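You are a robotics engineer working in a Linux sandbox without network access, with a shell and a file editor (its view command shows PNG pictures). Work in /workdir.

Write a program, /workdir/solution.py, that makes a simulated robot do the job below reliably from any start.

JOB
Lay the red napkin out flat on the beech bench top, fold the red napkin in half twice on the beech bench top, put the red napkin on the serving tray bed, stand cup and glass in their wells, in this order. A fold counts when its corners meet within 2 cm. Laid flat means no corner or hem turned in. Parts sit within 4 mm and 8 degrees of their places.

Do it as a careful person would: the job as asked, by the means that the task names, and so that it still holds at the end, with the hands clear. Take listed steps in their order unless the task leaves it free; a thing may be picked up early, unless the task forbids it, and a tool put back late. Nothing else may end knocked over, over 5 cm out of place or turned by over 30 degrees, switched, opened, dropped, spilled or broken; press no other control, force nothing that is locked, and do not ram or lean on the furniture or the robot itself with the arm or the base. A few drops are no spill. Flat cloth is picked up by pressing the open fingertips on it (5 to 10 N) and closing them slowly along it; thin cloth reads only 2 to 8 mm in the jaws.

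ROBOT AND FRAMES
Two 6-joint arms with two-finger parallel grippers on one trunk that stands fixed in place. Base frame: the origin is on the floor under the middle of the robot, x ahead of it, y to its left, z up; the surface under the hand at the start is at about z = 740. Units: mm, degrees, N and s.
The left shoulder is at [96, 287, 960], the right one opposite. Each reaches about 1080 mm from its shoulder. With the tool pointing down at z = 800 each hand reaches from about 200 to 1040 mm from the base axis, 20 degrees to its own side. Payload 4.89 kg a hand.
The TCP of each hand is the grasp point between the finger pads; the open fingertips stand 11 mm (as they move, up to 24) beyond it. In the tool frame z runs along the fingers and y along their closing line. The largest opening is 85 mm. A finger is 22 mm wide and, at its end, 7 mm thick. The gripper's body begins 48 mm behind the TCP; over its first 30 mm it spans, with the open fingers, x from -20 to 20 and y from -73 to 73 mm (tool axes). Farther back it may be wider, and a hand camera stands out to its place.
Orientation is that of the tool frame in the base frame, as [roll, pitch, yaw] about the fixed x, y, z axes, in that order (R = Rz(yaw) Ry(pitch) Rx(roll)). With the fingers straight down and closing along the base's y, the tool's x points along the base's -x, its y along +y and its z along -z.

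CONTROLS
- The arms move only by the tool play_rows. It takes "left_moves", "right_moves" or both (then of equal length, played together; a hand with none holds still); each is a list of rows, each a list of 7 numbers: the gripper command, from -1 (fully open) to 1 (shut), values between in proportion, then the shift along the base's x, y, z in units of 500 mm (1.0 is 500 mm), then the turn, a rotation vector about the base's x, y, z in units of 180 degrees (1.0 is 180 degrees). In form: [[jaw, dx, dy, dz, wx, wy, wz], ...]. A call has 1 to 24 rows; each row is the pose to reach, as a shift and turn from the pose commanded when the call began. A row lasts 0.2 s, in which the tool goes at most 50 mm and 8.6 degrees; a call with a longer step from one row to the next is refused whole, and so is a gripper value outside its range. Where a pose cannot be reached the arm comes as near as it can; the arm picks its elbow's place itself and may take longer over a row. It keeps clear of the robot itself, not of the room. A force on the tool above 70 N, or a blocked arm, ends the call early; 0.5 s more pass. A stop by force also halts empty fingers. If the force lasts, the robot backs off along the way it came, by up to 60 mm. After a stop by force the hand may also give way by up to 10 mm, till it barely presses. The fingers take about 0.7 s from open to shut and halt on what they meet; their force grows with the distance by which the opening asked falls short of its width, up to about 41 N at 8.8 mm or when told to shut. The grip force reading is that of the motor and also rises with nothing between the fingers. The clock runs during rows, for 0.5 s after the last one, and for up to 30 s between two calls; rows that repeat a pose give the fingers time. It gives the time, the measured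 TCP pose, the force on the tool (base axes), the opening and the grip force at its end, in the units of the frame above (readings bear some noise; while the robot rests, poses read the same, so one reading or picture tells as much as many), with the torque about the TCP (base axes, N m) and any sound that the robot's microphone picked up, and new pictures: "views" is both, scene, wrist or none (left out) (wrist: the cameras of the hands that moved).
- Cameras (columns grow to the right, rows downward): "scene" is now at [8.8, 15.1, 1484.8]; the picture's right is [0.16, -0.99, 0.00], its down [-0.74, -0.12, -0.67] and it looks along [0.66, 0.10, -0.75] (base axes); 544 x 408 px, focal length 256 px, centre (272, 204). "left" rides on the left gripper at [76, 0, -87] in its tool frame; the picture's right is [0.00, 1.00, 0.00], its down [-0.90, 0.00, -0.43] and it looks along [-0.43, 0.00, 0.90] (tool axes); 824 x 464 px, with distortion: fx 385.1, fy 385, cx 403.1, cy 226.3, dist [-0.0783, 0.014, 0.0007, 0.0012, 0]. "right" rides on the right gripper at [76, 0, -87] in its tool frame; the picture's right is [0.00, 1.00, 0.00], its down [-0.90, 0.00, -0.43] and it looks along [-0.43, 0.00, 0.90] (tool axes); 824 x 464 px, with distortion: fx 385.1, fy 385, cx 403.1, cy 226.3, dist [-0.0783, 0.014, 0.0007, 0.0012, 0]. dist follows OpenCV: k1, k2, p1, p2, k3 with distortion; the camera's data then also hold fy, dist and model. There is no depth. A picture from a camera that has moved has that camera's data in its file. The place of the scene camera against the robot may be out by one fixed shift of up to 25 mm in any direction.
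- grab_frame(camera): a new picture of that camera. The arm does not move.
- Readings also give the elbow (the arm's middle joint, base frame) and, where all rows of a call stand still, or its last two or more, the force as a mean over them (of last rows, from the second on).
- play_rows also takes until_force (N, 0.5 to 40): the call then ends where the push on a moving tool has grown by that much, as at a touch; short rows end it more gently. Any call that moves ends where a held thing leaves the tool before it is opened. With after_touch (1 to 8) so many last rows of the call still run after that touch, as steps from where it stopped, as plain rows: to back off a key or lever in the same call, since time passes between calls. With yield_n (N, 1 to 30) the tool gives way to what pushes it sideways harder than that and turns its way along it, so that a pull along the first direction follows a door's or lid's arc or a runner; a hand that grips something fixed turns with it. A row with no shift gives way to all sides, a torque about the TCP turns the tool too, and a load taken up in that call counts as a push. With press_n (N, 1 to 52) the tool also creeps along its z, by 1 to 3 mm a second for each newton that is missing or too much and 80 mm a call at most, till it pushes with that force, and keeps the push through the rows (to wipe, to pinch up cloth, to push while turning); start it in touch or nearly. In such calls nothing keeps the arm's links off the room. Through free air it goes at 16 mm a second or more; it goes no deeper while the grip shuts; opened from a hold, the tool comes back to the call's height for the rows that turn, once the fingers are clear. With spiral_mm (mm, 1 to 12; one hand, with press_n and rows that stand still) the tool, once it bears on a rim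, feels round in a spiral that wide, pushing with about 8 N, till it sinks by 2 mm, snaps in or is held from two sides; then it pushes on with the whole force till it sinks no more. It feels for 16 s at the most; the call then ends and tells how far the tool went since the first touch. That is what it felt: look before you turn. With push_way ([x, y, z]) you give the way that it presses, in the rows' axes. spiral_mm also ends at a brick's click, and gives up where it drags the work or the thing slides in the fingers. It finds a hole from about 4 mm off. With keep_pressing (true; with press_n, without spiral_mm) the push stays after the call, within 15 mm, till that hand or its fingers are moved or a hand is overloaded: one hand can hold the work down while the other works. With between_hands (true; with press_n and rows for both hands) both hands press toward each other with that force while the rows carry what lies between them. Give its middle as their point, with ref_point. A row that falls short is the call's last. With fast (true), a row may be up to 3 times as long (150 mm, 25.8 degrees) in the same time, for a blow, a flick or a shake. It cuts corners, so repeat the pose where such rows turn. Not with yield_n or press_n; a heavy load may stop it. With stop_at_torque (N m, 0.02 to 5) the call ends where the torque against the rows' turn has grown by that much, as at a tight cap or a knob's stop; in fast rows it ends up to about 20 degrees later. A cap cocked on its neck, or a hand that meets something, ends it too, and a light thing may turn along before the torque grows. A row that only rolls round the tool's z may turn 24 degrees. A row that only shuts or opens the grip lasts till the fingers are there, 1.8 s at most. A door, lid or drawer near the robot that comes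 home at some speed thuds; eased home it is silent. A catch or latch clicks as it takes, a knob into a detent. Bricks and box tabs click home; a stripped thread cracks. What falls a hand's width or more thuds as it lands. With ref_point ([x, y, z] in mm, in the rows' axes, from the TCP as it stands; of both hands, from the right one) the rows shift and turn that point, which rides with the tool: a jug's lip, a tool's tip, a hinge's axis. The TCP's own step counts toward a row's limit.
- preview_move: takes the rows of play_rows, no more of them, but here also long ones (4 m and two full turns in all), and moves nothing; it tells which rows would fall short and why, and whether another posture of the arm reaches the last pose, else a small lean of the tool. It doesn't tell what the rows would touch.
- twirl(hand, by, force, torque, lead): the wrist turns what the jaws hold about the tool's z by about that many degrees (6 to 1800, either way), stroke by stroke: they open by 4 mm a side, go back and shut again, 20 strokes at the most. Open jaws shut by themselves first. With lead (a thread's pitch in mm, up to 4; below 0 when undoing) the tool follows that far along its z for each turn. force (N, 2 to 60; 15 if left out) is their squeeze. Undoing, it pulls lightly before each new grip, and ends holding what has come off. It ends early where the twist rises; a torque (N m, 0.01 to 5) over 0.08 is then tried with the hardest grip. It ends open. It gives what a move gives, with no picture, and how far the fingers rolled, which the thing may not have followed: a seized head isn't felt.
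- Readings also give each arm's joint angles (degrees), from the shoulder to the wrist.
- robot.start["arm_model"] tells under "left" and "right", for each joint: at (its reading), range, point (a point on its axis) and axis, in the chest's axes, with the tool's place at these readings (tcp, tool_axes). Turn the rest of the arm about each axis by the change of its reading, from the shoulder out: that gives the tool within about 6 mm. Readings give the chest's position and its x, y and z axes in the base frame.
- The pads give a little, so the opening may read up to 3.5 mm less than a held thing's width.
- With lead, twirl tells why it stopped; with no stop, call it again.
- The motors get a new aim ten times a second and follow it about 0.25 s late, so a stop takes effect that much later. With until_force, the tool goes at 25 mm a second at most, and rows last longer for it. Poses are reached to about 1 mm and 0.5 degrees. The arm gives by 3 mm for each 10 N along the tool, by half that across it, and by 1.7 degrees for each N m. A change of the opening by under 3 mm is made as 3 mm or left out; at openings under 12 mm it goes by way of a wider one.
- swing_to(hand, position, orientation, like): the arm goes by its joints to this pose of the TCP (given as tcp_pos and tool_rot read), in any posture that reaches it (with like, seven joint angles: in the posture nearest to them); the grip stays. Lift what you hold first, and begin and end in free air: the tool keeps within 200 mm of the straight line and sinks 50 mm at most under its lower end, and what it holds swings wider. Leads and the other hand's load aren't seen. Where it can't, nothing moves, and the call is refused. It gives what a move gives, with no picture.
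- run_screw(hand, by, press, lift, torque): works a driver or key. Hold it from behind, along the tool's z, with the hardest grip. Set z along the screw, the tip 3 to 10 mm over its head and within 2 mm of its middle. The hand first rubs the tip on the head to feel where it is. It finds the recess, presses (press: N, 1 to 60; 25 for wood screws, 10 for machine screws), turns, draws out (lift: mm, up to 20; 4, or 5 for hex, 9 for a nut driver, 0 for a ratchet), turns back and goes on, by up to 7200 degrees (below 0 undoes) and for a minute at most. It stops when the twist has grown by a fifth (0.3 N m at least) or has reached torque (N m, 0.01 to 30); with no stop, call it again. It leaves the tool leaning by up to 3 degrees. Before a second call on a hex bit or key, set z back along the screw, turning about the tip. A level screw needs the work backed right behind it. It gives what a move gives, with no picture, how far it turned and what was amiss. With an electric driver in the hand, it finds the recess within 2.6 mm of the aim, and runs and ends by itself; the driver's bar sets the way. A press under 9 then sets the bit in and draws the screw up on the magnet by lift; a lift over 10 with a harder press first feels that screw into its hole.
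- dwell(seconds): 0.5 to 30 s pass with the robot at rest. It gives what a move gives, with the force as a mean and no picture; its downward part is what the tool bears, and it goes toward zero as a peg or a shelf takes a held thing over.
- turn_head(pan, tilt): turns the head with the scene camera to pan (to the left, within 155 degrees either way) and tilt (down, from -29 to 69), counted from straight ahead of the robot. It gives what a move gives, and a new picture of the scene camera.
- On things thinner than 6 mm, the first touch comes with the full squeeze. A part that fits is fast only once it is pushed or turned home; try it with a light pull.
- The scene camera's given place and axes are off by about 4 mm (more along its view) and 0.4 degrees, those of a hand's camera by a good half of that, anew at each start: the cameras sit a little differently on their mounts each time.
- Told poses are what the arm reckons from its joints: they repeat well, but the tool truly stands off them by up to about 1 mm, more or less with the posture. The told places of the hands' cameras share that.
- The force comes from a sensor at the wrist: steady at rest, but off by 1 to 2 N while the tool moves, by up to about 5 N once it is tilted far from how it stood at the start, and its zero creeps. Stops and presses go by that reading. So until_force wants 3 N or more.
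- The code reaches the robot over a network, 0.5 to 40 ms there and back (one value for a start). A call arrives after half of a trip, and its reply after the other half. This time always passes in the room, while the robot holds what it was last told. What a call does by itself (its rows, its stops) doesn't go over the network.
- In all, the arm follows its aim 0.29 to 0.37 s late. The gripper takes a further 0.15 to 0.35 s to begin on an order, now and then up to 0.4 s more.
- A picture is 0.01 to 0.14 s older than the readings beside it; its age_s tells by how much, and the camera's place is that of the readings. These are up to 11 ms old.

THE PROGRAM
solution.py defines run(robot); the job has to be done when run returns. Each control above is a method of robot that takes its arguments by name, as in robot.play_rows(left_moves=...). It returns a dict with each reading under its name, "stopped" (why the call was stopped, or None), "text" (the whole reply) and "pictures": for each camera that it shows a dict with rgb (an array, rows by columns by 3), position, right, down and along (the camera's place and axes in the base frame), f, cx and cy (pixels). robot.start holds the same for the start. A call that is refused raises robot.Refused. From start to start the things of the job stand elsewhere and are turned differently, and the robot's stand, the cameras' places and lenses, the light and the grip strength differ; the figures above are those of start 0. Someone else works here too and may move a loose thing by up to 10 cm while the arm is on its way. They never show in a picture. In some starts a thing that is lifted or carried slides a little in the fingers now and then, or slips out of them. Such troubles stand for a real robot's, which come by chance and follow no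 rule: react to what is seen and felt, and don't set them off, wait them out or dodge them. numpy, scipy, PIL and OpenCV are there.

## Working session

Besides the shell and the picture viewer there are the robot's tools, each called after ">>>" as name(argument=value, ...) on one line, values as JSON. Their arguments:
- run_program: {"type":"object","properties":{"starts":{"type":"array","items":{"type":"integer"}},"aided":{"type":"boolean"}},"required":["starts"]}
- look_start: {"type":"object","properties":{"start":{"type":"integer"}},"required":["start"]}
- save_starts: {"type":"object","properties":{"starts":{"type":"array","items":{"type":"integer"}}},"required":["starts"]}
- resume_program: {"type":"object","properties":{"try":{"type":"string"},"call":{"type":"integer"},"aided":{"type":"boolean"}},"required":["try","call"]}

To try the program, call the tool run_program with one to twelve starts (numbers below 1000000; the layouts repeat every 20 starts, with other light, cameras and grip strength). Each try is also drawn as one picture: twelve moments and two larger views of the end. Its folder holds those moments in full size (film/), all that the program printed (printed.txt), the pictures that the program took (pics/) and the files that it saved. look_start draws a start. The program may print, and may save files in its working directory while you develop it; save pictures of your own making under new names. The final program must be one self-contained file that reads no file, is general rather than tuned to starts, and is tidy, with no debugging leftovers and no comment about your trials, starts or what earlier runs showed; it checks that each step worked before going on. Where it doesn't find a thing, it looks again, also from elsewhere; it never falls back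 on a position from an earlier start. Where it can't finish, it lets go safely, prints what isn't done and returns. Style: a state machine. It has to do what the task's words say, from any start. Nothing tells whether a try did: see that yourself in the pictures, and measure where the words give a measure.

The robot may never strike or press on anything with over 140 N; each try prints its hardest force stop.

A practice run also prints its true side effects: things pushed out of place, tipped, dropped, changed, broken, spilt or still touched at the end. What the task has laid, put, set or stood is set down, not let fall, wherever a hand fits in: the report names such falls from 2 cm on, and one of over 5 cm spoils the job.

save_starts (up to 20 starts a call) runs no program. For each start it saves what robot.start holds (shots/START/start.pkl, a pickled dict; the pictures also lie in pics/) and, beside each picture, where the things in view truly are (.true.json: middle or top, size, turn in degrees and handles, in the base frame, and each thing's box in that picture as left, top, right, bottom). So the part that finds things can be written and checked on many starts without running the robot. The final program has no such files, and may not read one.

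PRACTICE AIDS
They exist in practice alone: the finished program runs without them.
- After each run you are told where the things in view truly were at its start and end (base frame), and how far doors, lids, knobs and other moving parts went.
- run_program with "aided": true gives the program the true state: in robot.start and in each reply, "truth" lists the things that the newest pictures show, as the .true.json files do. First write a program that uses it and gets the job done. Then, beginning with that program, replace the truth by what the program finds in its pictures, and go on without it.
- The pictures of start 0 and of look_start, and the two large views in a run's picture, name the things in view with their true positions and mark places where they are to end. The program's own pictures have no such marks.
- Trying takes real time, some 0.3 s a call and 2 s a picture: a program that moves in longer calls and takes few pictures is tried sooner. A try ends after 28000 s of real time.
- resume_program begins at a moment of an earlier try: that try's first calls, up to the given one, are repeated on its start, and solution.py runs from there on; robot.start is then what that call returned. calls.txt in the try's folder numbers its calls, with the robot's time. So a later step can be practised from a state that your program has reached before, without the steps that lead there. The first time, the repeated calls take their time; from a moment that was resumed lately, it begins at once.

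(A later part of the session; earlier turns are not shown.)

```bash
cd /workdir; cat src/c_plan.py src/d_skills.py
```

```text
# ------------------------------------------------------------------ planning

class Layout:
    """What stands where on the bench."""

    def __init__(self, bench, tray, vessels):
        self.bench, self.tray, self.vessels = bench, tray, vessels

    def room(self, xy, bare=True):
        """How far the points keep from the bench's edges, the vessels and, if bare, the tray."""
        rooms = [self.bench.depth(xy)]
        rooms += [np.linalg.norm(xy - v.xy, axis=-1) - 110 for v in self.vessels]
        return np.min(rooms + [self.tray.distance(xy)] * bare, axis=0)

    def level(self, xy):
        return Tray.HEIGHT if self.tray.distance(np.asarray(xy[:2])) < 25 else 0.0

    def workplace(self):
        """The middle of the free square, big enough for the open napkin, that suits both hands best."""
        centres = self.bench.grid(10.0).points()
        square = Grid.around((0, 0), 210, 35).points().reshape(-1, 2) + 17.5
        cover = centres[:, :, None] + square * (NAPKIN / 385)
        room = np.minimum(self.bench.depth(cover), self.tray.distance(cover) - 20).min(-1)
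        cost = np.linalg.norm(centres - (600, 0), axis=-1) + 20 * np.maximum(25 - room, 0)
        return centres[np.unravel_index(np.argmin(cost), cost.shape)]


class Lay:
    """A way to lay hanging cloth down: the hands sink while they draw it forward.

    path holds (distance forward, height), from the hanging pose on;
    the trailing edge comes to lie at the distance tail. A neat lay needs bare bench throughout
    and keeps the grips as they are; a rough one needs it only under the trailing edge."""

    def __init__(self, path, tail, width, neat):
        self.path, self.tail, self.width, self.neat = path, tail, width, neat
        self.half = (path[-1][0] - tail) / 2

    def room(self, layout, centre, forward, span):
        lengthwise, crosswise = np.mgrid[-1:1:9j, -1:1:9j].reshape(2, -1, 1)
        half_width = np.where(lengthwise > 0.5, max(self.width, span), self.width) / 2
        points = centre + lengthwise * (self.half + 12) * forward + crosswise * half_width * left_of(forward)
        bare = points if self.neat else points[lengthwise[:, 0] < -0.4]
        return min(layout.room(points, bare=False).min(), layout.room(bare).min())

    def laying(self, grips, centre, forward, turn):
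        """For each hand the poses from the hanging one to the last."""
        ways = {}
        for h, p in grips.items():
            origin = centre - (self.half + self.tail) * forward + turned(p[:2] - middle_of(grips), turn)
            ways[h] = [within_reach(h, pose(origin + s * forward, z, p[3] + turn)) for s, z in self.path]
            if not self.neat:
                for q in ways[h]:
                    q[3] = np.clip(q[3], *Arm(h, q).azimuth + np.array([-150, 150]))
        return ways

    @staticmethod
    def lifting(grips, hanging, turn):
        """The poses that raise the cloth and carry it, with the hands' distance kept, to where it hangs."""
        count = 1 + int(abs(turn) / 15) * (len(grips) - 1)
        ways = {}
        for h, p in grips.items():
            ways[h] = [within_reach(h, at_height(p, 100))]
            first, last = ways[h][-1], hanging[h]
            arm_first, arm_last = p[:2] - middle_of(grips), last[:2] - middle_of(hanging)
            for t in np.arange(1, count + 1) / count:
                bow = turned((1 - t) * arm_first + t * turned(arm_last, -turn), t * turn)
                bow -= (1 - t) * arm_first + t * arm_last
                ways[h].append(within_reach(h, shifted(first + t * (last - first), bow)))
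        return ways

    def plan(self, layout, grips, start, forwards, preferred, check=None):
        """The best free place and direction, or None. forwards are the directions in which the cloth
        may be laid as it is held now, and preferred those that are liked for it in the end."""
        options, workplace = [], layout.workplace()
        span = np.ptp([p[:2] for p in grips.values()], axis=0)
        for angle in np.arange(-180, 180, 15.0):
            forward = heading(angle)
            turn = min((wrap(angle - now) for now in forwards), key=abs) if forwards else 0.0
            for offset in Grid.around((15, 15), 135, 30).points().reshape(-1, 2):
                room = self.room(layout, workplace + offset, forward, norm(span))
                if room > 5:
                    cost = (min(abs(wrap(angle - liked)) for liked in preferred) / 30 + norm(offset) / 100
                            + abs(turn) / 120 + max(25 - room, 0) / 25)
                    options.append([cost, workplace + offset, forward, turn])
        options = sorted(options, key=lambda option: option[0])[:250]
        for option in options:
            option.append(self.laying(grips, *option[1:]))
            option[0] += max(norm(p[4:]) for way in option[4].values() for p in way) / (8 if self.neat else 20)
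        for _, centre, forward, turn, laying in sorted(options, key=lambda option: option[0]):
            ends = {h: way[-1] for h, way in laying.items()}
            if not all(Arm(h, way[k]).is_possible() for h, way in laying.items() for k in (0, -1)):
                continue
            if check and not check(centre, forward, ends):
                continue
            lifting = self.lifting(grips, {h: way[0] for h, way in laying.items()}, turn)
            if Hands.is_free(start, {h: lifting[h] + laying[h] for h in grips}, step=70.0):
                return LayPlan(lifting, laying, centre, forward)
        return None


LayPlan = collections.namedtuple("LayPlan", "lifting laying centre forward")

FROM_A_HEAP = Lay(((0, 400), (30, 345), (350, 30), (400, 10)), tail=45, width=330, neat=False)
FROM_A_HEM = Lay(((0, 365), (25, 328), (333, 30), (368, 6)), tail=35, width=355, neat=True)


class EdgeLay:
    """A way to lay doubled cloth down without a landing, which would tuck its corners under:
    it is let down before the bench's near edge and drawn over that."""
    LENGTH, TILT = NAPKIN / 2, 20.0

    def __init__(self, width):
        self.width = width

    @staticmethod
    def stance(grips, middle, height, turn, kept=0.0, tilt=0.0):
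        """The grips, turned together and with this share of their lean kept, at another place."""
        return {h: within_reach(h, pose(middle + turned(p[:2] - middle_of(grips), turn), height, p[3] + turn,
                                        kept * turned(p[4:], turn) - (tilt, 0))) for h, p in grips.items()}

    def ways(self, grips, edge, centre):
        first, hang, top = middle_of(grips), np.array([edge - 25, centre[1]]), self.LENGTH + 35
        turn = wrap(90 - bearing(grips["left"][:2] - grips["right"][:2]))
        last = centre + (self.LENGTH / 2, 0)
        lifting = [self.stance(grips, first, z, 0, kept=1) for z in (100, top)]
        lifting += [self.stance(grips, first + t * (hang - first), top, t * turn, kept=min(1, 2 - 2 * t))
                    for t in np.linspace(0, 1, 3 + int(abs(turn) / 15))[1:]]
        laying = [lifting[-1]] + [self.stance(grips, xy, z, turn, tilt=tilt) for xy, z, tilt in (
            (hang, 55, 0), (hang + (85, 0), 40, self.TILT), (last - (25, 0), 25, self.TILT), (last, 8, self.TILT))]
        return [{h: [stance[h] for stance in stances] for h in grips} for stances in (lifting, laying)]

    def plan(self, layout, grips, check):
        """The free place nearest to the edge and to the workplace that passes the check, or None."""
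        edge, workplace, options = layout.bench.low[0], layout.workplace(), []
        for margin, aside in itertools.product((45, 90, 135, 180), np.arange(-150, 151, 25)):
            centre = np.array([edge + margin + self.LENGTH / 2, workplace[1] + aside])
            swept = Grid((edge + 30, centre[1] - self.width / 2),
                         centre + (self.LENGTH / 2 + 30, self.width / 2 + 20), 20).points()
            room = layout.room(swept).min()
            if room > 5:
                options.append((margin + abs(aside) + 4 * max(25 - room, 0), centre))
        for _, centre in sorted(options, key=lambda option: option[0]):
            if check(centre):
                lifting, laying = self.ways(grips, edge, centre)
                if Hands.is_free(grips, {h: lifting[h] + laying[h] for h in grips}, step=70.0):
                    return LayPlan(lifting, laying, centre, np.array([1.0, 0.0]))
        return None


FIRST_FOLD, SECOND_FOLD = EdgeLay(NAPKIN + 10), EdgeLay(NAPKIN / 2 + 20)


def grip_at(hand, xy, yaw, lean=(0.0, 0.0)):
    """A pose with both fingertips on the bench, leaning along the jaws if the reach needs it; or None."""
    for swing in (0, 8, -8, 16, -16, 24, -24):
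        p = nearest_yaw(hand, pose(xy, 0, yaw, lean + swing * heading(yaw)))
        if all(Arm(hand, at_height(p, z)).is_possible() for z in (0, HOVER)) and Arm(hand, p).spare_reach() > 5:
            return p
    return None


def pairs_of_grips(a, b):
    """The ways in which the hands can stand at these two points, their jaws closing across the line between;
    where they stand close, they lean apart."""
    options = []
    for (left, right), turns in itertools.product(((a, b), (b, a)), itertools.product((0, 180), repeat=2)):
        inward = unit(right - left)
        for lean in (0, 6, 11, 16):
            grips = {"left": grip_at("left", left, bearing(inward) + turns[0], lean * inward),
                     "right": grip_at("right", right, bearing(-inward) + turns[1], -lean * inward)}
            room = clearance(*grips.values()) if all(p is not None for p in grips.values()) else 0
            if room > Hands.ROOM + 5:
                cost = (sum(norm(p[4:]) for p in grips.values()) / 8 + sum(turns) / 400
                        + (right[1] - left[1]) / 300 + max(60 - room, 0) / 60)
                options.append((cost, grips))
                break
    return [grips for _, grips in sorted(options, key=lambda option: option[0])]


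def way_between(a, b, allowed):
    """The shortest way from a to b, straight or with one bend, all of whose points are allowed; or None."""
    bends = np.vstack([(a + b) / 2, Grid((280, -500), (1000, 900), 25).points().reshape(-1, 2)])
    shares = np.linspace(0, 1, 30)[:, None, None]
    legs = np.concatenate([a + shares * (bends - a), bends + shares * (b - bends)])
    lengths = np.linalg.norm(bends - a, axis=1) + np.linalg.norm(bends - b, axis=1)
    lengths[~allowed(legs).all(0)] = np.inf
    return legs[:, np.argmin(lengths)] if np.isfinite(lengths.min()) else None


def tow_ways(layout, grip, centre):
    """Ways for the fingers that draw the folded napkin by one corner onto the tray's bed, best first.
    The napkin follows like a trailer, so each is a curve that ends along one of the bed's diagonals."""
    reach, facing = norm(grip - centre), unit(grip - centre)
    t = np.linspace(0, 1, 40)[:, None]
    weights = np.hstack([(1 - t) ** 3, 3 * t * (1 - t) ** 2, 3 * t * t * (1 - t), t ** 3])
    options = []
    for angle, first, last in itertools.product((45, 135, 225, 315), (80, 160, 300), (150, 250, 400, 550)):
        arriving, behind = heading(layout.tray.yaw + angle), 0.25 * reach
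        a, b = centre - behind * facing, layout.tray.at(Tray.BED) - (behind + 40) * arriving
        track = np.vstack([weights @ [a, a + first * facing, b - last * arriving, b],
                           b + np.outer([20, 40], arriving)])
        steps = np.gradient(track, axis=0)
        lengths = np.linalg.norm(steps, axis=1)
        angles = np.unwrap(np.arctan2(steps[:, 1], steps[:, 0]))
        angles[0] += np.radians(wrap(bearing(facing) - np.degrees(angles[0])))
        ahead = np.c_[np.cos(angles), np.sin(angles)]
        fingers = track + (behind + reach) * ahead
        sharpest = np.max(np.abs(np.gradient(angles)) / lengths)
        room = min(layout.room(track + behind * ahead, bare=False).min() - 70,
                   layout.room(fingers, bare=False).min())
        if room > 0 and sharpest < 1 / 25:
            options.append((lengths.sum() + 30000 * sharpest, fingers, np.degrees(angles - angles[0])))
    return [option[1:] for option in sorted(options, key=lambda option: option[0])]


# ------------------------------------------------------------------ skills

class Worker:
    """What the robot can do with its eyes and hands; each skill checks its result or raises a Setback."""

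    def __init__(self, robot):
        self.hands = Hands(robot)
        self.cup, self.glass = Cup(), Glass()
        self.layout = self.napkin_xy = None
        self.laid_toward, self.doubted, self.misses = np.zeros(2), False, 0

    # --- looking

    def view(self, xy, height, hands=HANDS[::-1]):
        """A picture of xy from this height, taken by the free hand that gets most easily straight over it."""
        poses, options = self.hands.poses(), []
        stances = [(0, 0, 12), (0, 0, 0), (0, 0, 24), (12, 0, 0), (24, 0, -12), (36, 0, -24),
                   (0, 20, 12), (0, -20, 12), (12, 30, 0), (12, -30, 0)]
        for h in (h for h in hands if not self.hands.holding[h]):
            for yaw, (ahead, aside, back) in itertools.product(np.arange(-180, 180, 30), stances):
                over = xy - height * turned(np.tan(np.radians([ahead, aside])), yaw)
                p = nearest_yaw(h, looking_down(over, height, yaw, back), prefer=poses[h][3])
                if Arm(h, p).is_possible() and (not self.hands.holding[other(h)] or room_beside(h, p, poses) > 25):
                    cost = (norm(p[:3] - poses[h][:3]) + 5 * abs(p[3] - poses[h][3]) + 400 * hands.index(h)
                            + 20 * abs(back + ahead - 12) + 50 * np.hypot(ahead, aside))
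                    options.append((cost, h, p))
        for _, h, p in sorted(options, key=lambda option: option[0])[:40]:
            if self.hands.route({h: p}) is not None:
                self.hands.travel({h: p})
                return self.hands.picture(h)
        raise Setback("no place to look from")

    def see_napkin(self, around=None, height=430.0, cell=1.5):
        """The napkin's whole outline, from as many pictures as that takes."""
        aim = centre = self.napkin_xy if around is None else around
        pictures = []
        for _ in range(4):
            pictures.append(self.view(aim, height))
            cloth = Cloth(pictures, self.layout.bench, Grid.around(centre, 380, 3.0))
            centre, unseen = cloth.centre, cloth.unseen_edge()
            if len(unseen) < 3:
                self.napkin_xy = centre
                low, high = cloth.outline.min(0) - 60, cloth.outline.max(0) + 60
                return Cloth(pictures, self.layout.bench, Grid(low, high, cell))
            aim = unseen[np.argmin(cdist(unseen, unseen).sum(1))]
            aim = aim + 40 * unit(aim - centre)
        raise Setback("the napkin's outline was not seen all round")

    def locate(self, vessel, hands=HANDS[::-1]):
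        xy = vessel.trace(self.view(vessel.xy, vessel.floor + vessel.height + 200, hands), vessel.xy)
        if xy is None:
< truncated lines 270-323 >
... (height_of(p), Hands.TRAVEL_HEIGHT)]
            if off_handle < 45 and room > 55 and arms[1].spare_reach() > 4 and all(a.is_possible() for a in arms):
                cost = off_handle / 30 + max(110 - room, 0) / 20 + abs(p[3] - Arm(hand, p).azimuth) / 90
                options.append((cost, p))
        return [p for _, p in sorted(options, key=lambda option: option[0])]

    def carry_way(self, hand, vessel, goal, napkin):
        """Points from the vessel to the goal that keep on the bench, clear of the other vessel and,
        unless it lies on the tray and there is no way round, of the napkin."""
        neighbour = self.cup if vessel is self.glass else self.glass
        off_cloth = napkin.grid.depth(~napkin.mask, border=False)

        def rooms(xy):
            reach = np.linalg.norm(xy - Arm.base_of(hand)[:2], axis=-1)
            return np.array([np.minimum(self.layout.bench.depth(xy) - 45, Arm.walls[1] - 195 - xy[..., 1]),
                             reach - 300, 880 - reach,
                             np.linalg.norm(xy - neighbour.xy, axis=-1) - 115,
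                             napkin.grid.sample(off_cloth, xy, outside=999) - 65])

        least = np.minimum(rooms(np.array([vessel.xy, goal])).min(1) - 3, 0)
        for count in (5, 4)[:1 + int(self.layout.tray.distance(napkin.centre) < 0)]:
            way = way_between(vessel.xy, goal, lambda xy: (rooms(xy) >= least[:, None, None])[:count].all(0))
            if way is not None and np.linalg.norm(np.diff(way, axis=0), axis=1).sum() < norm(goal - vessel.xy) + 300:
                return way
        return None

    def parking_way(self, hand, vessel, napkin):
        """A way for the left hand to a free spot off the workplace, or for the right hand to hand it over."""
        layout, workplace = self.layout, self.layout.workplace()
        neighbour = self.cup if vessel is self.glass else self.glass
        spots = layout.bench.grid(30.0).points().reshape(-1, 2)
        free = ((layout.bench.depth(spots) > 50) & (spots[:, 1] < Arm.walls[1] - 195) & (layout.tray.distance(spots) > 70)
                & (np.linalg.norm(spots - neighbour.xy, axis=1) > 135) & (cdist(spots, napkin.outline).min(1) > 90))
        for h in {hand, "left"}:
            free &= np.abs(np.linalg.norm(spots - Arm.base_of(h)[:2], axis=1) - 575) < 225
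        cost = np.linalg.norm(spots - vessel.xy, axis=1)
        if hand == "left":
            bed, well = layout.tray.at(Tray.BED), layout.tray.at(vessel.well)
            to_well = np.linspace(spots, well, 12)
            cost = (np.linalg.norm(spots - well, axis=1)
                    + 2 * np.maximum(190 - np.linalg.norm(to_well - bed, axis=-1), 0).max(0)
                    + 3 * np.maximum(300 - cdist(spots, np.linspace(workplace, bed, 12)).min(1), 0)
                    + 4 * np.maximum(500 - np.linalg.norm(spots - workplace, axis=1), 0)
                    + 4 * np.maximum(workplace[1] + 380 - spots[:, 1], 0))
        if norm(vessel.xy - Arm.base_of(hand)[:2]) > 850 or not self.vessel_grips(hand, vessel):
            return None
        spots = (spot for spot in spots[free][np.argsort(cost[free])] if all(
            Arm(h, pose(spot + (0, 15), z, 0)).is_possible() for h in {hand, "left"} for z in (15, 70, 130)))
        ways = (self.carry_way(hand, vessel, spot, napkin) for spot in itertools.islice(spots, 12))
        return next((way for way in ways if way is not None), None)

    def move_vessel(self, hand, vessel, way, floor):
        """Carries the vessel, just clear of what is under it, and sets it down on the floor at the way's end."""
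        hands, goal = self.hands, way[-1]
        grip = next((p for p in self.vessel_grips(hand, vessel)
                     if hands.route({hand: shifted(p, up=55)}) is not None), None)
        if grip is None:
            raise Setback(f"no grip on the {vessel.name}")
        hands.travel({hand: shifted(grip, up=55)})
        seen = vessel.trace(hands.picture(hand), vessel.xy, strict=False)
        if seen is None or norm(seen - vessel.xy) > 8:
            raise Setback(f"the {vessel.name} has moved")
        if hands.move({hand: [grip]}, step=5.0, until_force=8):
            raise Setback(f"the fingers met the {vessel.name} too early")
        hands.grip([hand], [2 * vessel.radius + 10] * 2 + [2 * vessel.radius - 7] * 4)
        show(hands, 'gripped ' + vessel.name)  #dev
        if abs(hands.gap(hand) - 2 * vessel.radius) > 5.5:
            raise Setback(f"the {vessel.name} was not gripped")
        hands.holding[hand] = vessel
        standing = height_of(grip) - vessel.floor
        tray = self.layout.tray
        ground = (Tray.HEIGHT + 12) * (tray.distance(way) < 160)
        heights = standing + 10 + ndimage.maximum_filter1d(ground, 3)
        swing = Arm(hand, pose(goal, 0, 0)).azimuth - Arm(hand, grip).azimuth
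        swing = np.clip(grip[3], *grip[3] + swing + np.array([-25, 25])) - grip[3]
        poses = [pose(xy, z, grip[3] + swing * t) for xy, z, t in zip(way, heights, np.linspace(0, 1, len(way)))]
        stride = max(1, int(24 / np.linalg.norm(np.diff(way, axis=0), axis=1).max()))
        hands.move({hand: poses[:-1:stride] + poses[-1:]}, step=25.0)
        vessel.xy = goal
        self.set_down(hand, at_height(poses[-1], standing + floor), feel=floor > 0)
        vessel.floor = floor

    def set_down(self, hand, goal, feel=False):
        """Lowers a held vessel until it bears; if that is too early, it feels for the well."""
        hands, vessel = self.hands, self.hands.holding[hand]
        carrying = hands.force(hand)[2]
        for _ in range(4):
            touched = hands.move({hand: [shifted(goal, up=-4)]}, step=2.5, short=True, until_force=4)
            show(hands, f'touched {touched} {hands.pose(hand)[2] - goal[2]:.1f} carrying {carrying}')  #dev
            if not touched or hands.pose(hand)[2] < goal[2] + 1 or hands.force(hand)[2] > carrying + 2.5:
                break
        if feel and hands.pose(hand)[2] > goal[2] + 3:
            hands.grip([hand], [hands.jaw[hand]] * 3, press_n=6, spiral_mm=4)
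            show(hands, f'spiralled {hands.pose(hand)[2] - goal[2]:.1f}')  #dev
        hands.holding[hand] = None
        hands.grip([hand], [2 * vessel.radius + 8] * 2 + [OPEN - 5] * 2)
        hands.move({hand: [shifted(hands.pose(hand), up=55)]}, step=20.0, short=True)

    # --- cloth

    def pinch(self, grips, opening, force=7.0, expected=None):
        """Presses the open fingertips on the cloth and closes them slowly along it."""
        hands, names = self.hands, list(grips)
        hands.travel({h: at_height(p, HOVER) for h, p in grips.items()}, gap=opening)
        self.confirm(names[-1], expected)
        hands.move({h: [at_height(p, 5 + 0.15 * norm(p[4:]) + self.layout.level(p))] for h, p in grips.items()},
                   step=25.0)
        closing = [*np.arange(opening - 5, 44, -5), *np.arange(min(opening - 10, 42), 11, -10)]
        hands.grip(names, [opening] * 5 + closing + [0] * 6, press_n=force)
        show(hands, 'pinched')  #dev
        hands.holding.update({h: "napkin" for h in names})
        if min(map(hands.gap, names)) < 1.0:
            self.release(names, opening)
            self.misses += 1
            raise Missed("the fingers closed on nothing")
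        self.misses = 0

    def confirm(self, hand, expected):
        """Makes sure, just before touching it, that the napkin still lies as it was seen."""
        self.doubted = expected is not None and not self.doubted and expected.has_moved_in(self.hands.picture(hand))
        if self.doubted:
            raise Setback("the napkin has moved")

    def check_cloth_held(self):
        for h in HANDS:
            if self.hands.holding[h] == "napkin" and self.hands.gap(h) < 0.7:
                self.hands.holding[h] = None
                raise Setback(f"the {h} hand has no cloth")

    def edge_grips(self, hand, xy, closing, poses, room=Hands.ROOM):
        """The grips that close along this direction at xy and keep clear of a hand that holds the cloth."""
        grips = [grip_at(hand, xy, bearing(closing) + turn) for turn in (90, -90)]
        grips = [p for p in grips if p is not None and (other(hand) not in poses or all(
            room_beside(hand, at_height(p, z), poses) > room for z in (0, Hands.TRAVEL_HEIGHT)))]
        return sorted(grips, key=lambda p: abs(p[3] - Arm(hand, p).azimuth) + 5 * norm(p[4:]))

    def slide(self, spot, shift, turn, level=0.0, expected=None):
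        """Presses the open fingertips lightly on the cloth at this spot, and shifts and turns it with them."""
        hands, options = self.hands, []
        for h, yaw in itertools.product(HANDS, np.arange(-180, 180, 15)):
            grip = grip_at(h, spot, yaw)
            if grip is not None:
                way = [within_reach(h, pose(spot + share * shift, 0, grip[3] + part * turn))
                       for share, part in ((0.5, 0.0), (1.0, 1.0))]
                if all(Arm(h, p).is_possible() for p in way):
                    cost = 20 * sum(norm(p[4:]) for p in [grip] + way) + abs(grip[3] + turn / 2 - Arm(h, grip).azimuth)
                    options.append((cost + norm(spot - Arm.base_of(h)[:2]) / 5, h, grip, way))
        for _, h, grip, way in sorted(options, key=lambda option: option[0]):
            goals = {h: at_height(grip, HOVER), other(h): Hands.REST[other(h)]}
            if hands.route(goals) is not None and hands.is_free(goals, {h: [grip] + way}):
                break
        else:
            raise Setback("the napkin is out of reach")
        hands.travel(goals, gap=64.0)
        self.confirm(h, expected)
        hands.move({h: [at_height(grip, level + 4)]}, step=25.0)
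        hands.grip([h], [64.0] * 5, press_n=4)
        pressed = height_of(hands.pose(h))
        hands.move({h: [at_height(p, pressed) for p in way]}, step=20.0, press_n=4)
        hands.move({h: [at_height(hands.pose(h), HOVER)]}, short=True)
        self.napkin_xy = spot + shift + turned(self.napkin_xy - spot, turn)

    def sweep(self, corner, outward):
        """Brushes outward over a corner, just clear of flat cloth, so that what stands up is laid down."""
        for h in sorted(HANDS, key=lambda h: norm(corner - Arm.base_of(h)[:2])):
            for grip in self.edge_grips(h, corner + 12 * outward, outward, {}):
                last = at_height(grip, 4 + 0.2 * norm(grip[4:]))
                first = shifted(last, -62 * outward)
                if self.hands.route({h: at_height(first, HOVER)}) is not None:
                    self.hands.travel({h: at_height(first, HOVER)}, gap=0.0)
                    self.hands.move({h: [first]}, step=25.0)
                    self.hands.move({h: [last, at_height(last, 30)]}, step=10.0)
                    return

    def lay(self, plan, taut=None, shaken=False):
        """Lifts the held cloth till it hangs, draws it out to the width taut and lays it down."""
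        hands, laying = self.hands, plan.laying
        hands.move(plan.lifting, step=35.0)
        hands.call("dwell", seconds=1.0)
        self.check_cloth_held()
        truth(hands, 'hang')  #dev
        if taut:
            before = hands.poses()
            apart = before["left"][:2] - before["right"][:2]
            spread = unit(apart) * np.clip(taut - norm(apart), 0, 130) / 2
            if norm(spread) > 1:
                hands.move({h: [within_reach(h, shifted(before[h], SIDE[h] * spread))] for h in HANDS},
                           step=3.0, until_force=3.5)
                show(hands, f'stretched from {norm(apart):.0f} to {norm(hands.pose("left")[:2] - hands.pose("right")[:2]):.0f}')  #dev
                laying = {h: [within_reach(h, shifted(p, hands.pose(h)[:2] - before[h][:2])) for p in way]
                          for h, way in laying.items()}
        if shaken:
            self.shake()
            hands.call("dwell", seconds=1.0)
            truth(hands, 'shaken')  #dev
        hands.move({h: [at_height(p, height_of(p) + self.layout.level(p) * (height_of(p) < 20)) for p in way[1:]]
                    for h, way in laying.items()}, step=25.0)
        self.check_cloth_held()
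        self.napkin_xy, self.laid_toward = plan.centre, plan.forward

    def release(self, names, opening=34.0):
        """Opens the fingers and draws them back along themselves."""
        hands = self.hands
        for h in names:
            hands.holding[h] = None
        poses = {h: hands.pose(h) for h in names}
        hands.move({h: [shifted(p, up=6)] * 3 for h, p in poses.items()}, gap=opening, short=True)
        hands.move({h: [within_reach(h, p - np.r_[90 * tool_axes(p)[:, 2], 0, 0, 0])] for h, p in poses.items()},
                   short=True)

    def plan_pair(self, options, plan_lay):
        """The first of these pairs of grips that the hands get to and from which a lay can follow, with that lay."""
        for grips in options:
            if self.hands.route({h: at_height(p, HOVER) for h, p in grips.items()}) is not None:
                plan = plan_lay(grips)
                if plan:
                    return grips, plan
        return None, None

    def shake(self):
        """Shakes the hanging cloth, so that what is folded into it falls out."""
        poses = self.hands.poses()
        ahead = left_of(unit(poses["right"][:2] - poses["left"][:2]))
        beats = V.get('beats', [(0, 70), (0, -10), (0, 70), (0, -10), (0, 70), (0, 0), (0, 0)])
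        self.hands.play({h: [shifted(p, s * ahead, z) for s, z in beats] for h, p in poses.items()},
                        {h: [0.0] * len(beats) for h in HANDS}, fast=True)

    def let_go(self):
        """Sets down whatever is held and lifts the open hands clear."""
        hands = self.hands
        for step in [self.put_vessel_down, self.put_cloth_down] * 3:
            with contextlib.suppress(Setback):
                step()
        hands.holding = {h: None for h in HANDS}
        hands.grip(HANDS, [max(70.0, *hands.jaw.values())] * 3)
        low = {h: p for h, p in hands.poses().items() if height_of(p) < Hands.TRAVEL_HEIGHT - 10}
        if low:
            hands.move({h: [within_reach(h, at_height(p, Hands.TRAVEL_HEIGHT))] for h, p in low.items()},
                       step=30.0, short=True)

    def put_vessel_down(self):
        for h, held in self.hands.holding.items():
            if isinstance(held, Vessel):
                held.xy = None
                self.set_down(h, at_height(self.hands.pose(h), held.height - 28))

    def put_cloth_down(self):
        hands = self.hands
        poses = {h: p for h, p in hands.poses().items() if hands.holding[h] == "napkin" and height_of(p) > 45}
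        for share in (1.0, 0.5, 0.0)[:3 * bool(poses)]:
            inward = share * (self.layout.workplace() - middle_of(poses))
            ways = {h: [within_reach(h, at_height(shifted(p, inward), 25))] for h, p in poses.items()}
            if hands.is_free(hands.poses(), ways):
                return hands.move(ways, step=30.0)
```

```bash
cd /workdir; sed -n 45,112p src/d_skills.py
```

```text
                low, high = cloth.outline.min(0) - 60, cloth.outline.max(0) + 60
                return Cloth(pictures, self.layout.bench, Grid(low, high, cell))
            aim = unseen[np.argmin(cdist(unseen, unseen).sum(1))]
            aim = aim + 40 * unit(aim - centre)
        raise Setback("the napkin's outline was not seen all round")

    def locate(self, vessel, hands=HANDS[::-1]):
        xy = vessel.trace(self.view(vessel.xy, vessel.floor + vessel.height + 200, hands), vessel.xy)
        if xy is None:
            vessel.xy = None
            raise Setback(f"the {vessel.name} is not where it was")
        vessel.xy = xy

    def locate_tray(self):
        """Looks down into the empty wells and brings the tray's place up to date."""
        tray, vessels = self.layout.tray, [v for v in self.layout.vessels if v.floor == 0]
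        local = np.array([v.well for v in vessels])
        picture = self.view(tray.at(local.mean(0)), 250.0, ["left"])
        found = [v.trace_well(picture, tray.at(v.well)) for v in vessels]
        if any(xy is None for xy in found) or abs(norm(found[0] - found[-1]) - norm(local[0] - local[-1])) > 4:
            raise Setback("the tray is not where it was")
        yaw = bearing(found[0] - found[1]) - bearing(local[0] - local[1]) if len(found) > 1 else tray.yaw
        self.layout.tray = Tray(np.mean(found, axis=0) - turned(local.mean(0), yaw), yaw)
        log('tray', self.layout.tray.centre, round(yaw, 1), found)  #dev

    def calibrate(self, hand, xy, level, trace):
        """Finds how the camera sits on its mount, from a circle seen from opposite sides at two heights."""
        heights = (level + 190, level + 340)
        for yaw in Arm(hand, pose(xy, 0, 0)).azimuth + np.array([-90, -70, -110, -50, -130]):
            poses = [looking_down(xy, z, yaw + turn) for z, turn in zip(heights + heights[::-1], (0, 0, 180, 180))]
            if all(Arm(hand, p).is_possible() for p in poses):
                break
        terms, found = [], []
        for p in poses:
            self.hands.travel({hand: p})
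            self.hands.call("dwell", seconds=0.5)
            picture = self.hands.picture(hand)
            centre = trace(picture, xy)
            if centre is None:
                raise Setback("a round mark was lost from view")
            across, distance = picture.axes[:2, :2].T, picture.origin[2] - BENCH_Z - level
            terms.append(np.c_[np.eye(2), -across, -across * distance])
            found.append(centre)
        solution, *_ = np.linalg.lstsq(np.vstack(terms), np.hstack(found), rcond=None)
        misfit = np.abs(np.vstack(terms) @ solution - np.hstack(found)).max()
        log('calibrated', hand, solution[:4], solution[4:] * 57.3, 'misfit', round(misfit, 2))  #dev
        if misfit > 1.5:
            raise Setback("a round mark moved while it was measured")
        self.hands.mounting[hand] = self.hands.mounting[hand] + solution[2:]
        return solution[:2]

    # --- cup and glass

    def vessel_grips(self, hand, vessel):
        """Upright grips round the rim, clear of the handle and of the other vessel, best first."""
        neighbour = self.cup if vessel is self.glass else self.glass
        apart, options = neighbour.xy - vessel.xy, []
        for yaw in np.arange(-180, 180, 15.0):
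            p = nearest_yaw(hand, pose(vessel.xy, vessel.floor + vessel.height - 28, yaw))
            off_handle = 0 if vessel.handle is None else abs(wrap(yaw - vessel.handle, 180))
            fingers = np.outer([-60, 60], heading(yaw + 90))
            room = np.linalg.norm(fingers - apart, axis=1).min()
            arms = [Arm(hand, at_height(p, z)) for z in (height_of(p), Hands.TRAVEL_HEIGHT)]
            if off_handle < 45 and room > 55 and arms[1].spare_reach() > 4 and all(a.is_possible() for a in arms):
                cost = off_handle / 30 + max(110 - room, 0) / 20 + abs(p[3] - Arm(hand, p).azimuth) / 90
                options.append((cost, p))
        return [p for _, p in sorted(options, key=lambda option: option[0])]
```

```bash
cd /workdir; cat src/e_job.py src/dev.py
```

```text
# ------------------------------------------------------------------ the state machine

class Job(Worker):
    """Each state is a method that does one step and returns the next state."""
    MOST_SETBACKS, MOST_STEPS = 14, 90

    def __init__(self, robot):
        super().__init__(robot)
        self.calibrated = set()
        self.folds = self.relays = self.picks = self.pulls = 0
        self.napkin_served = False
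        self.cloth = self.quad = self.plan = self.holder = self.closed_corner = None
        self.holds_corner = self.swept = False

    def run(self):
        state, setbacks = self.survey, 0
        for _ in range(self.MOST_STEPS):
            log('==', state.__name__, self.hands.reading['time_s'])  #dev
            if state.__name__ == V.get('stop') or self.hands.reading['time_s'] > V.get('limit', 2000) or setbacks > V.get('setbacks', 99): break  #dev
            try:
                state = state()
            except Setback as setback:
                print(f"{state.__name__}: {setback}")
                log('SETBACK', setback)  #dev
                setbacks += 1
                if isinstance(setback, Missed) and self.misses < 3:
                    state = state if any(self.hands.holding.values()) else self.look_at_napkin
                else:
                    state = self.recover
            if state is None or setbacks > self.MOST_SETBACKS:
                break
        self.finish()

    def finish(self):
        try:
            self.let_go()
            self.hands.travel(Hands.REST)
        except Setback as setback:
            print(f"finish: {setback}")
        undone = [what for what, done in (
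            ("fold the napkin twice", self.folds == 2), ("put the napkin on the tray", self.napkin_served),
            ("stand the cup in its well", self.cup.served), ("stand the glass in its well", self.glass.served))
            if not done]
        print("Not done: " + "; ".join(undone) if undone else "Done.")

    def recover(self):
        if "napkin" in self.hands.holding.values() and self.folds < 2:
            self.folds = 0
        self.misses = 0
        self.let_go()
        return self.survey

    def survey(self):
        """Looks over the whole bench with both hands and finds everything on it."""
        hands, pictures = self.hands, []
        for x, back in ((510, 25), (630, 0)):
            hands.travel({h: looking_down((x, y), 480, 0, back) for h, y in zip(HANDS, (450, -170))})
            pictures += [hands.picture(h) for h in HANDS]
        bench = self.layout.bench if self.layout else Bench(pictures)
        Arm.walls = bench.high
        self.layout = Layout(bench, Tray.find(pictures, bench), (self.cup, self.glass))
        self.cloth = Cloth(pictures, bench, bench.grid(3.0))
        self.napkin_xy = self.cloth.centre
        grid = bench.grid(1.5)
        points = grid.points()
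        allowed = ((bench.depth(points) > 15) * (self.cloth.grid.sample(np.float32(self.cloth.mask), points) < 0.5)
                   * np.where(self.layout.tray.distance(points) < 0, 0.7, 1.0))
        for vessel in (self.cup, self.glass):
            if vessel.xy is None:
                vessel.xy = vessel.search(pictures, grid, allowed)
                if vessel.xy is None:
                    raise Setback(f"the {vessel.name} was not found")
                vessel.parked = False
                vessel.floor = 0.0 if self.layout.tray.distance(vessel.xy) > 0 else 10.0
            allowed *= np.linalg.norm(points - vessel.xy, axis=-1) > 45
        log('layout', bench.low, bench.high, self.layout.tray.centre, self.layout.tray.yaw, self.cup.xy, self.glass.xy, self.napkin_xy, self.layout.workplace())  #dev
        return self.prepare

    def prepare(self):
        """Calibrates each hand's camera once, and then goes on with whatever is still to do."""
        glass = self.glass
        if "left" not in self.calibrated:
            try:
                self.locate_tray()
            except Setback:
                self.layout.tray = Tray(self.layout.tray.centre, self.layout.tray.yaw + 180)
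                self.locate_tray()
            self.calibrate("left", self.layout.tray.at(glass.well), Tray.HEIGHT, glass.trace_well)
            self.calibrated.add("left")
        if "right" not in self.calibrated:
            near, glass.xy = glass.xy, None
            glass.xy = self.calibrate("right", near, glass.height, glass.trace)
            self.calibrated.add("right")
        if self.napkin_served:
            return self.serve_vessel
        return self.clear_workplace

    def clear_workplace(self):
        """Stands the cup and the glass aside, where the left hand can fetch them later."""
        in_the_way = [v for v in self.layout.vessels
                      if not v.parked and (v.floor > 0 or norm(v.xy - self.layout.workplace()) < 480)]
        for vessel in sorted(in_the_way, key=lambda v: norm(v.xy - Arm.base_of("left")[:2])):
            self.locate(vessel)
            for hand in HANDS:
                way = self.parking_way(hand, vessel, self.cloth)
                if way is not None:
                    self.move_vessel(hand, vessel, way, 0.0)
                    vessel.parked = hand == "left"
                    return self.clear_workplace
        if in_the_way:
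            raise Setback("no way to stand the cup and the glass aside")
        return self.look_at_napkin

    def look_at_napkin(self):
        return (self.inspect, self.check_first_fold, self.check_second_fold)[self.folds]

    # --- laying the napkin flat

    def inspect(self):
        """Decides from the napkin's outline how to get it flat."""
        self.folds = 0
        self.cloth = self.see_napkin()
        quad = self.quad = Quad(self.cloth)
        share = quad.area / NAPKIN ** 2
        log('quad share', round(share, 3), 'sides', quad.sides, 'diag', quad.diagonals, 'blunt', quad.bluntness, 'dents', quad.dents, 'corners', quad.corners.round().tolist())  #dev
        self.heap = truth(self.hands, 'inspected', fresh=False)  #dev
        spread = (share > 0.93 and quad.sides.min() > NAPKIN - 20 and quad.dents.max() < 18
                  and self.layout.room(quad.corners).min() > 0)
        if spread and quad.bluntness.max() > 5 and not self.swept:
            return self.smooth_corners
        if spread and quad.bluntness.max() < 7:
            self.relays = 0
            if self.pulls < 3 and (np.ptp(quad.diagonals) > 6 or quad.diagonals.min() < 1.4 * NAPKIN):
                return self.square_up
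            return self.first_fold
        self.swept = False
        self.pulls = 0
        if share > 0.55 and self.relays < 4:
            return self.relay
        self.relays = 0
        return self.open_heap

    def heap_ends(self):
        oc = self.heap[:, :2]; e1 = unit(oc[3] - oc[0]); e2 = left_of(e1)  #dev
        names = dict(O=(0, 0), FL=(203, 68), FR=(251, 10), R=(150, -204), LL=(-32, -51))  #dev
        ends = []  #dev
        for n in V['first']:  #dev
            q = oc[0] + names[n][0] * e1 + names[n][1] * e2; o = self.cloth.outline; o = o[np.linalg.norm(o - q, axis=1) < 40]  #dev
            ends.append(o[np.argmax(o @ unit(q - self.cloth.centre))])  #dev
        return ends  #dev

    def open_heap(self):
        """Lifts the heap by the ends of one of its sides, shakes it out and lays it down."""
        cloth = self.cloth
        if self.picks == 0: a, b = self.heap_ends()  #dev
        else:  #dev
            a, b = max(((self.quad.tips[k], self.quad.tips[(k + 1) % 4]) for k in range(4)), key=lambda e: min(norm(e[0] - e[1]), 330) + 100 * unit((e[0] + e[1]) / 2 - cloth.centre) @ -self.laid_toward)  #dev
        along = unit(b - a)
        inward = left_of(along) * np.sign(left_of(along) @ (cloth.centre - a))
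        points = [cloth.border(end + way * 24 * along, inward) + 13 * inward for end, way in ((a, 1), (b, -1))]
        if self.picks == 0 and V['first'][0] == 'O': points[0] = a - 18 * cloth.outward(a)  #dev
        if self.picks == 0 and V['first'][0] == 'LL': points[0] = a - 15 * cloth.outward(a) + 8 * along  #dev
        upright = [grips for grips in pairs_of_grips(*points) if max(norm(p[4:]) for p in grips.values()) < 9]
        grips, plan = self.plan_pair(upright[:4], lambda grips: FROM_A_HEAP.plan(
            self.layout, grips, grips, [bearing(inward), bearing(-inward)], [0, 180]))
        if plan is None:
            spot = cloth.centre + 30 * unit(self.layout.workplace() - cloth.centre)
            self.slide(spot, self.layout.workplace() - cloth.centre, wrap(90 - bearing(along), 180), expected=cloth)
            return self.inspect
        log('heap ends', a, b, plan.centre, bearing(plan.forward), bearing(-inward))  #dev
        self.pinch(grips, 42, expected=cloth)
        self.picks += 1
        self.lay(plan, taut=V.get('taut') if self.picks == 1 else None, shaken=V.get('shake'))
        self.release(HANDS, 46)
        return self.inspect

    def relay(self):
        """Takes the best hem by its ends, rather the one that trailed last, and lays the napkin down afresh, the same side up."""
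        quad, inset, side = self.quad, 12.0, 42.0
        flaws = (quad.bluntness + np.roll(quad.bluntness, -1) + quad.dents / 2
                 + np.abs(quad.sides - NAPKIN) / 3)
        flaws -= [20 * left_of(quad.along(k)) @ self.laid_toward for k in range(4)]
        for k in np.argsort(flaws):
            along, inward = quad.along(k), left_of(quad.along(k))
            ends = [corner + way * (side + blunt) * along for corner, blunt, way in zip(
                (quad.corner(k), quad.corner(k + 1)), np.roll(np.maximum(quad.bluntness - 4, 0), -k), (1, -1))]
            shares = [(end - quad.corner(k)) @ along / quad.sides[k] for end in ends]
            points = [quad.on_side(k, share) + inset * inward for share in shares]
            grips, plan = self.plan_pair(pairs_of_grips(*points)[:4], lambda grips: FROM_A_HEM.plan(
                self.layout, grips, grips, [bearing(-inward)], [0, 180]))
            if plan:
                log('relay side', k, flaws, plan.centre, bearing(plan.forward))  #dev
                self.pinch(grips, 40, expected=self.cloth)
                self.relays += 1
                self.lay(plan, taut=norm(points[0] - points[1]) + NAPKIN + 2 - quad.sides[k])
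                self.release(HANDS, 40)
                return self.inspect
        return self.open_heap

    def smooth_corners(self):
        self.swept = True
        for corner in self.quad.corners[self.quad.bluntness > 5]:
            self.sweep(corner, unit(corner - self.quad.centre))
        return self.inspect

    def square_up(self):
        """Presses on the ends of the shorter diagonal and draws them apart."""
        self.pulls += 1
        hands, k = self.hands, int(np.argmin(self.quad.diagonals))
        a, b = self.quad.corner(k), self.quad.corner(k + 2)
        pull = np.clip(1.425 * NAPKIN - self.quad.diagonals[k], 5, 25)
        for grips in pairs_of_grips(a - 28 * unit(a - b), b + 28 * unit(a - b)):
            hover = {h: at_height(p, HOVER) for h, p in grips.items()}
            if hands.route(hover) is not None:
                hands.travel(hover, gap=0.0)
                self.confirm("right", self.cloth)
                hands.move({h: [at_height(p, 4)] for h, p in grips.items()}, step=25.0)
                hands.grip(HANDS, [0] * 5, press_n=4)
                outward = unit(grips["left"][:2] - grips["right"][:2]) * pull / 2
                hands.move({h: [shifted(p, SIDE[h] * outward)] for h, p in hands.poses().items()}, step=2.0, press_n=4)
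                hands.move({h: [at_height(p, HOVER)] for h, p in hands.poses().items()})
                break
        return self.inspect

    # --- folding

    def first_fold(self):
        """Lifts the napkin by the ends of a middle line, so that it hangs doubled, and lays it down."""
        quad, options = self.quad, []
        for k in sorted((0, 1), key=lambda k: -abs(quad.along(k)[0])):
            a, b = quad.on_side(k), quad.on_side(k + 2)
            options += pairs_of_grips(a + 14 * unit(b - a), b + 14 * unit(a - b))[:3]

        def allows_second(centre):
            return all(self.second_grips(centre + (87, aside), centre + (-87, aside)) for aside in (-12, 12))

        grips, plan = self.plan_pair(options, lambda grips: FIRST_FOLD.plan(self.layout, grips, allows_second))
        if plan is None:
            return self.relay
        log('F1 plan', plan.centre, grips)  #dev
        self.pinch(grips, 44, V.get('f1', 7.0), expected=self.cloth)
        truth(self.hands, 'pinch1')  #dev
        self.lay(plan)
        self.release(HANDS, 30)
        self.folds = 1
        return self.check_first_fold

    @staticmethod
    def second_grips(spine, hems):
        """The left hand by the middle of the fold, the right one well inside the middle of the hems."""
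        a, b = spine + V.get('ins', 18) * unit(hems - spine), hems + V.get('inh', 40) * unit(spine - hems)
        return [grips for grips in pairs_of_grips(a, b) if norm(grips["left"][:2] - a) < 1]

    def check_first_fold(self):
        self.cloth = self.see_napkin(height=380.0, cell=1.0)
        quad = self.quad = Quad(self.cloth)
        log('fold1 sides', quad.sides, 'blunt', quad.bluntness, 'dents', quad.dents, 'corners', quad.corners.round().tolist())  #dev
        truth(self.hands, 'FOLD1', fresh=False)  #dev
        return self.second_fold

    def second_fold(self):
        """Does the same across the doubled napkin, with a wide pinch that takes both layers."""
        quad, self.closed_corner = self.quad, heading(45)
        k = int(np.argmin([left_of(quad.along(k))[0] for k in range(4)]))

        def allows_towing(centre):
            return len(tow_ways(self.layout, centre + 100 * self.closed_corner, centre)) > 1

        across, middle = left_of(unit(quad.along(k) - quad.along(k + 2))), (quad.corner(k + 2) + quad.corner(k + 3)) / 2
        spine, hems = (self.cloth.border(middle, way * across) for way in (1, -1))
        log('F2 line', spine, hems, bearing(quad.along(k)), bearing(-quad.along(k + 2)))  #dev
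        grips, plan = self.plan_pair(self.second_grips(spine, hems),
                                     lambda grips: SECOND_FOLD.plan(self.layout, grips, allows_towing))
        if plan is None:
            raise Setback("no room for the second fold")
        log('F2 plan', plan.centre, grips)  #dev
        self.pinch(grips, V.get('op2', 76), V.get('f2', 5.0), expected=self.cloth)
        truth(self.hands, 'pinch2')  #dev
        [self.hands.picture(h) for h in HANDS]  #dev
        self.lay(plan)
        self.release(HANDS, 30)
        self.folds = 2
        return self.check_second_fold

    def check_second_fold(self):
        self.cloth = self.see_napkin(height=320.0, cell=1.0)
        quad = self.quad = Quad(self.cloth)
        log('fold2 sides', quad.sides, 'blunt', quad.bluntness, 'dents', quad.dents, 'corners', quad.corners.round().tolist())  #dev
        truth(self.hands, 'FOLD2', fresh=False)  #dev
        return self.serve_napkin

    # --- serving

    def serve_napkin(self):
        """Draws the folded napkin onto the tray's bed by its closed corner."""
        hands, quad = self.hands, self.quad
        self.locate_tray()
        k = int(np.argmax(quad.corners @ self.closed_corner))
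        facing = unit(quad.corner(k) - quad.centre)
        spot = quad.tips[k] - 22 * facing
        for (fingers, turns), side in itertools.product(tow_ways(self.layout, spot, quad.centre), (0, 180)):
            grip = grip_at("left", spot, bearing(facing) + side)
            if grip is None:
                continue
            way = [within_reach("left", pose(xy, 32, grip[3] + turn)) for xy, turn in zip(fingers, turns)]
            way = way[:-2] + [at_height(way[-2], 26), at_height(way[-1], 16)]
            if Hands.is_free({"left": grip, "right": Hands.REST["right"]}, {"left": way}):
                break
        else:
            raise Setback("no way onto the tray")
        hands.travel({"left": at_height(grip, Hands.TRAVEL_HEIGHT), "right": Hands.REST["right"]})
        self.pinch({"left": grip}, 56, expected=self.cloth)
        hands.move({"left": way}, step=25.0)
        self.check_cloth_held()
        self.release(["left"], 56)
        self.napkin_xy, self.closed_corner = self.layout.tray.at(Tray.BED), heading(bearing(facing) + turns[-1])
        return self.check_served

    def check_served(self):
        self.cloth = self.see_napkin(height=320.0, cell=1.0)
        quad = self.quad = Quad(self.cloth)
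        tray = self.layout.tray
        log('served off', quad.centre - tray.at(Tray.BED), 'turn', wrap(bearing(quad.along(0)) - tray.yaw, 90))  #dev
        truth(self.hands, 'SERVED', fresh=False)  #dev
        self.napkin_served = True
        return self.serve_vessel

    def serve_vessel(self):
        """Stands the cup, and then the glass, in its well."""
        vessel = next((v for v in (self.cup, self.glass) if not v.served), None)
        if vessel is None:
            return None
        if vessel.floor == 0:
            self.locate_tray()
        well = self.layout.tray.at(vessel.well)
        self.locate(vessel, ["left"])
        way = self.carry_way("left", vessel, well, self.cloth)
        if way is None:
            raise Setback(f"no way to carry the {vessel.name}")
        self.move_vessel("left", vessel, way, Tray.FLOOR)
        self.locate(vessel, ["left"])
        log('vessel off', vessel.xy - well)  #dev
        vessel.served = norm(vessel.xy - well) < 3
        return self.serve_vessel


def run(robot):
    V.update(variant())  #dev
    Job(robot).run()
import os, json, time
V={}
def log(*a):
    with open('log.txt','a') as f, np.printoptions(precision=1,suppress=True,linewidth=200): print(*a,file=f)
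def variant():
    d='/workdir/dev/q'
    for f in sorted(os.listdir(d)):
        if f.endswith('.todo'):
            try: os.rename(f'{d}/{f}',f'{d}/{f}.done')
            except OSError: continue
            v=json.load(open(f'{d}/{f}.done')); log('variant',v); return v
    return {}
def thing(H,name='red napkin'):
    tr=H.reading.get('truth')
    if tr is None: return None
    if isinstance(tr,dict): tr=tr['things']
    for t in tr:
        if t['name']==name: return t
def show(H,tag):
    L=H.reading
    log(tag,'t',L['time_s'],*[f"| {h[0]} {H.pose(h).round(1).tolist()} F{L[h+'_force']} gap {L[h+'_finger_gap']} ff {L[h+'_finger_force']}" for h in HANDS])
def truth(H,tag,fresh=True):
    if 'truth' not in H.reading: return
    if fresh: H.call('grab_frame',camera='scene')
    n=thing(H)
    if not n: log('T',tag,None); return
    oc=np.array(n['own_corners']); D=cdist(oc,oc)
    log('T',tag,'t',H.reading['time_s'],oc.astype(int).tolist(),'open',n['lies_open'],'top',n['top_z'],'pairs',np.sort(D[np.triu_indices(4,1)])[[0,1,5]].round(1))
    return oc
```

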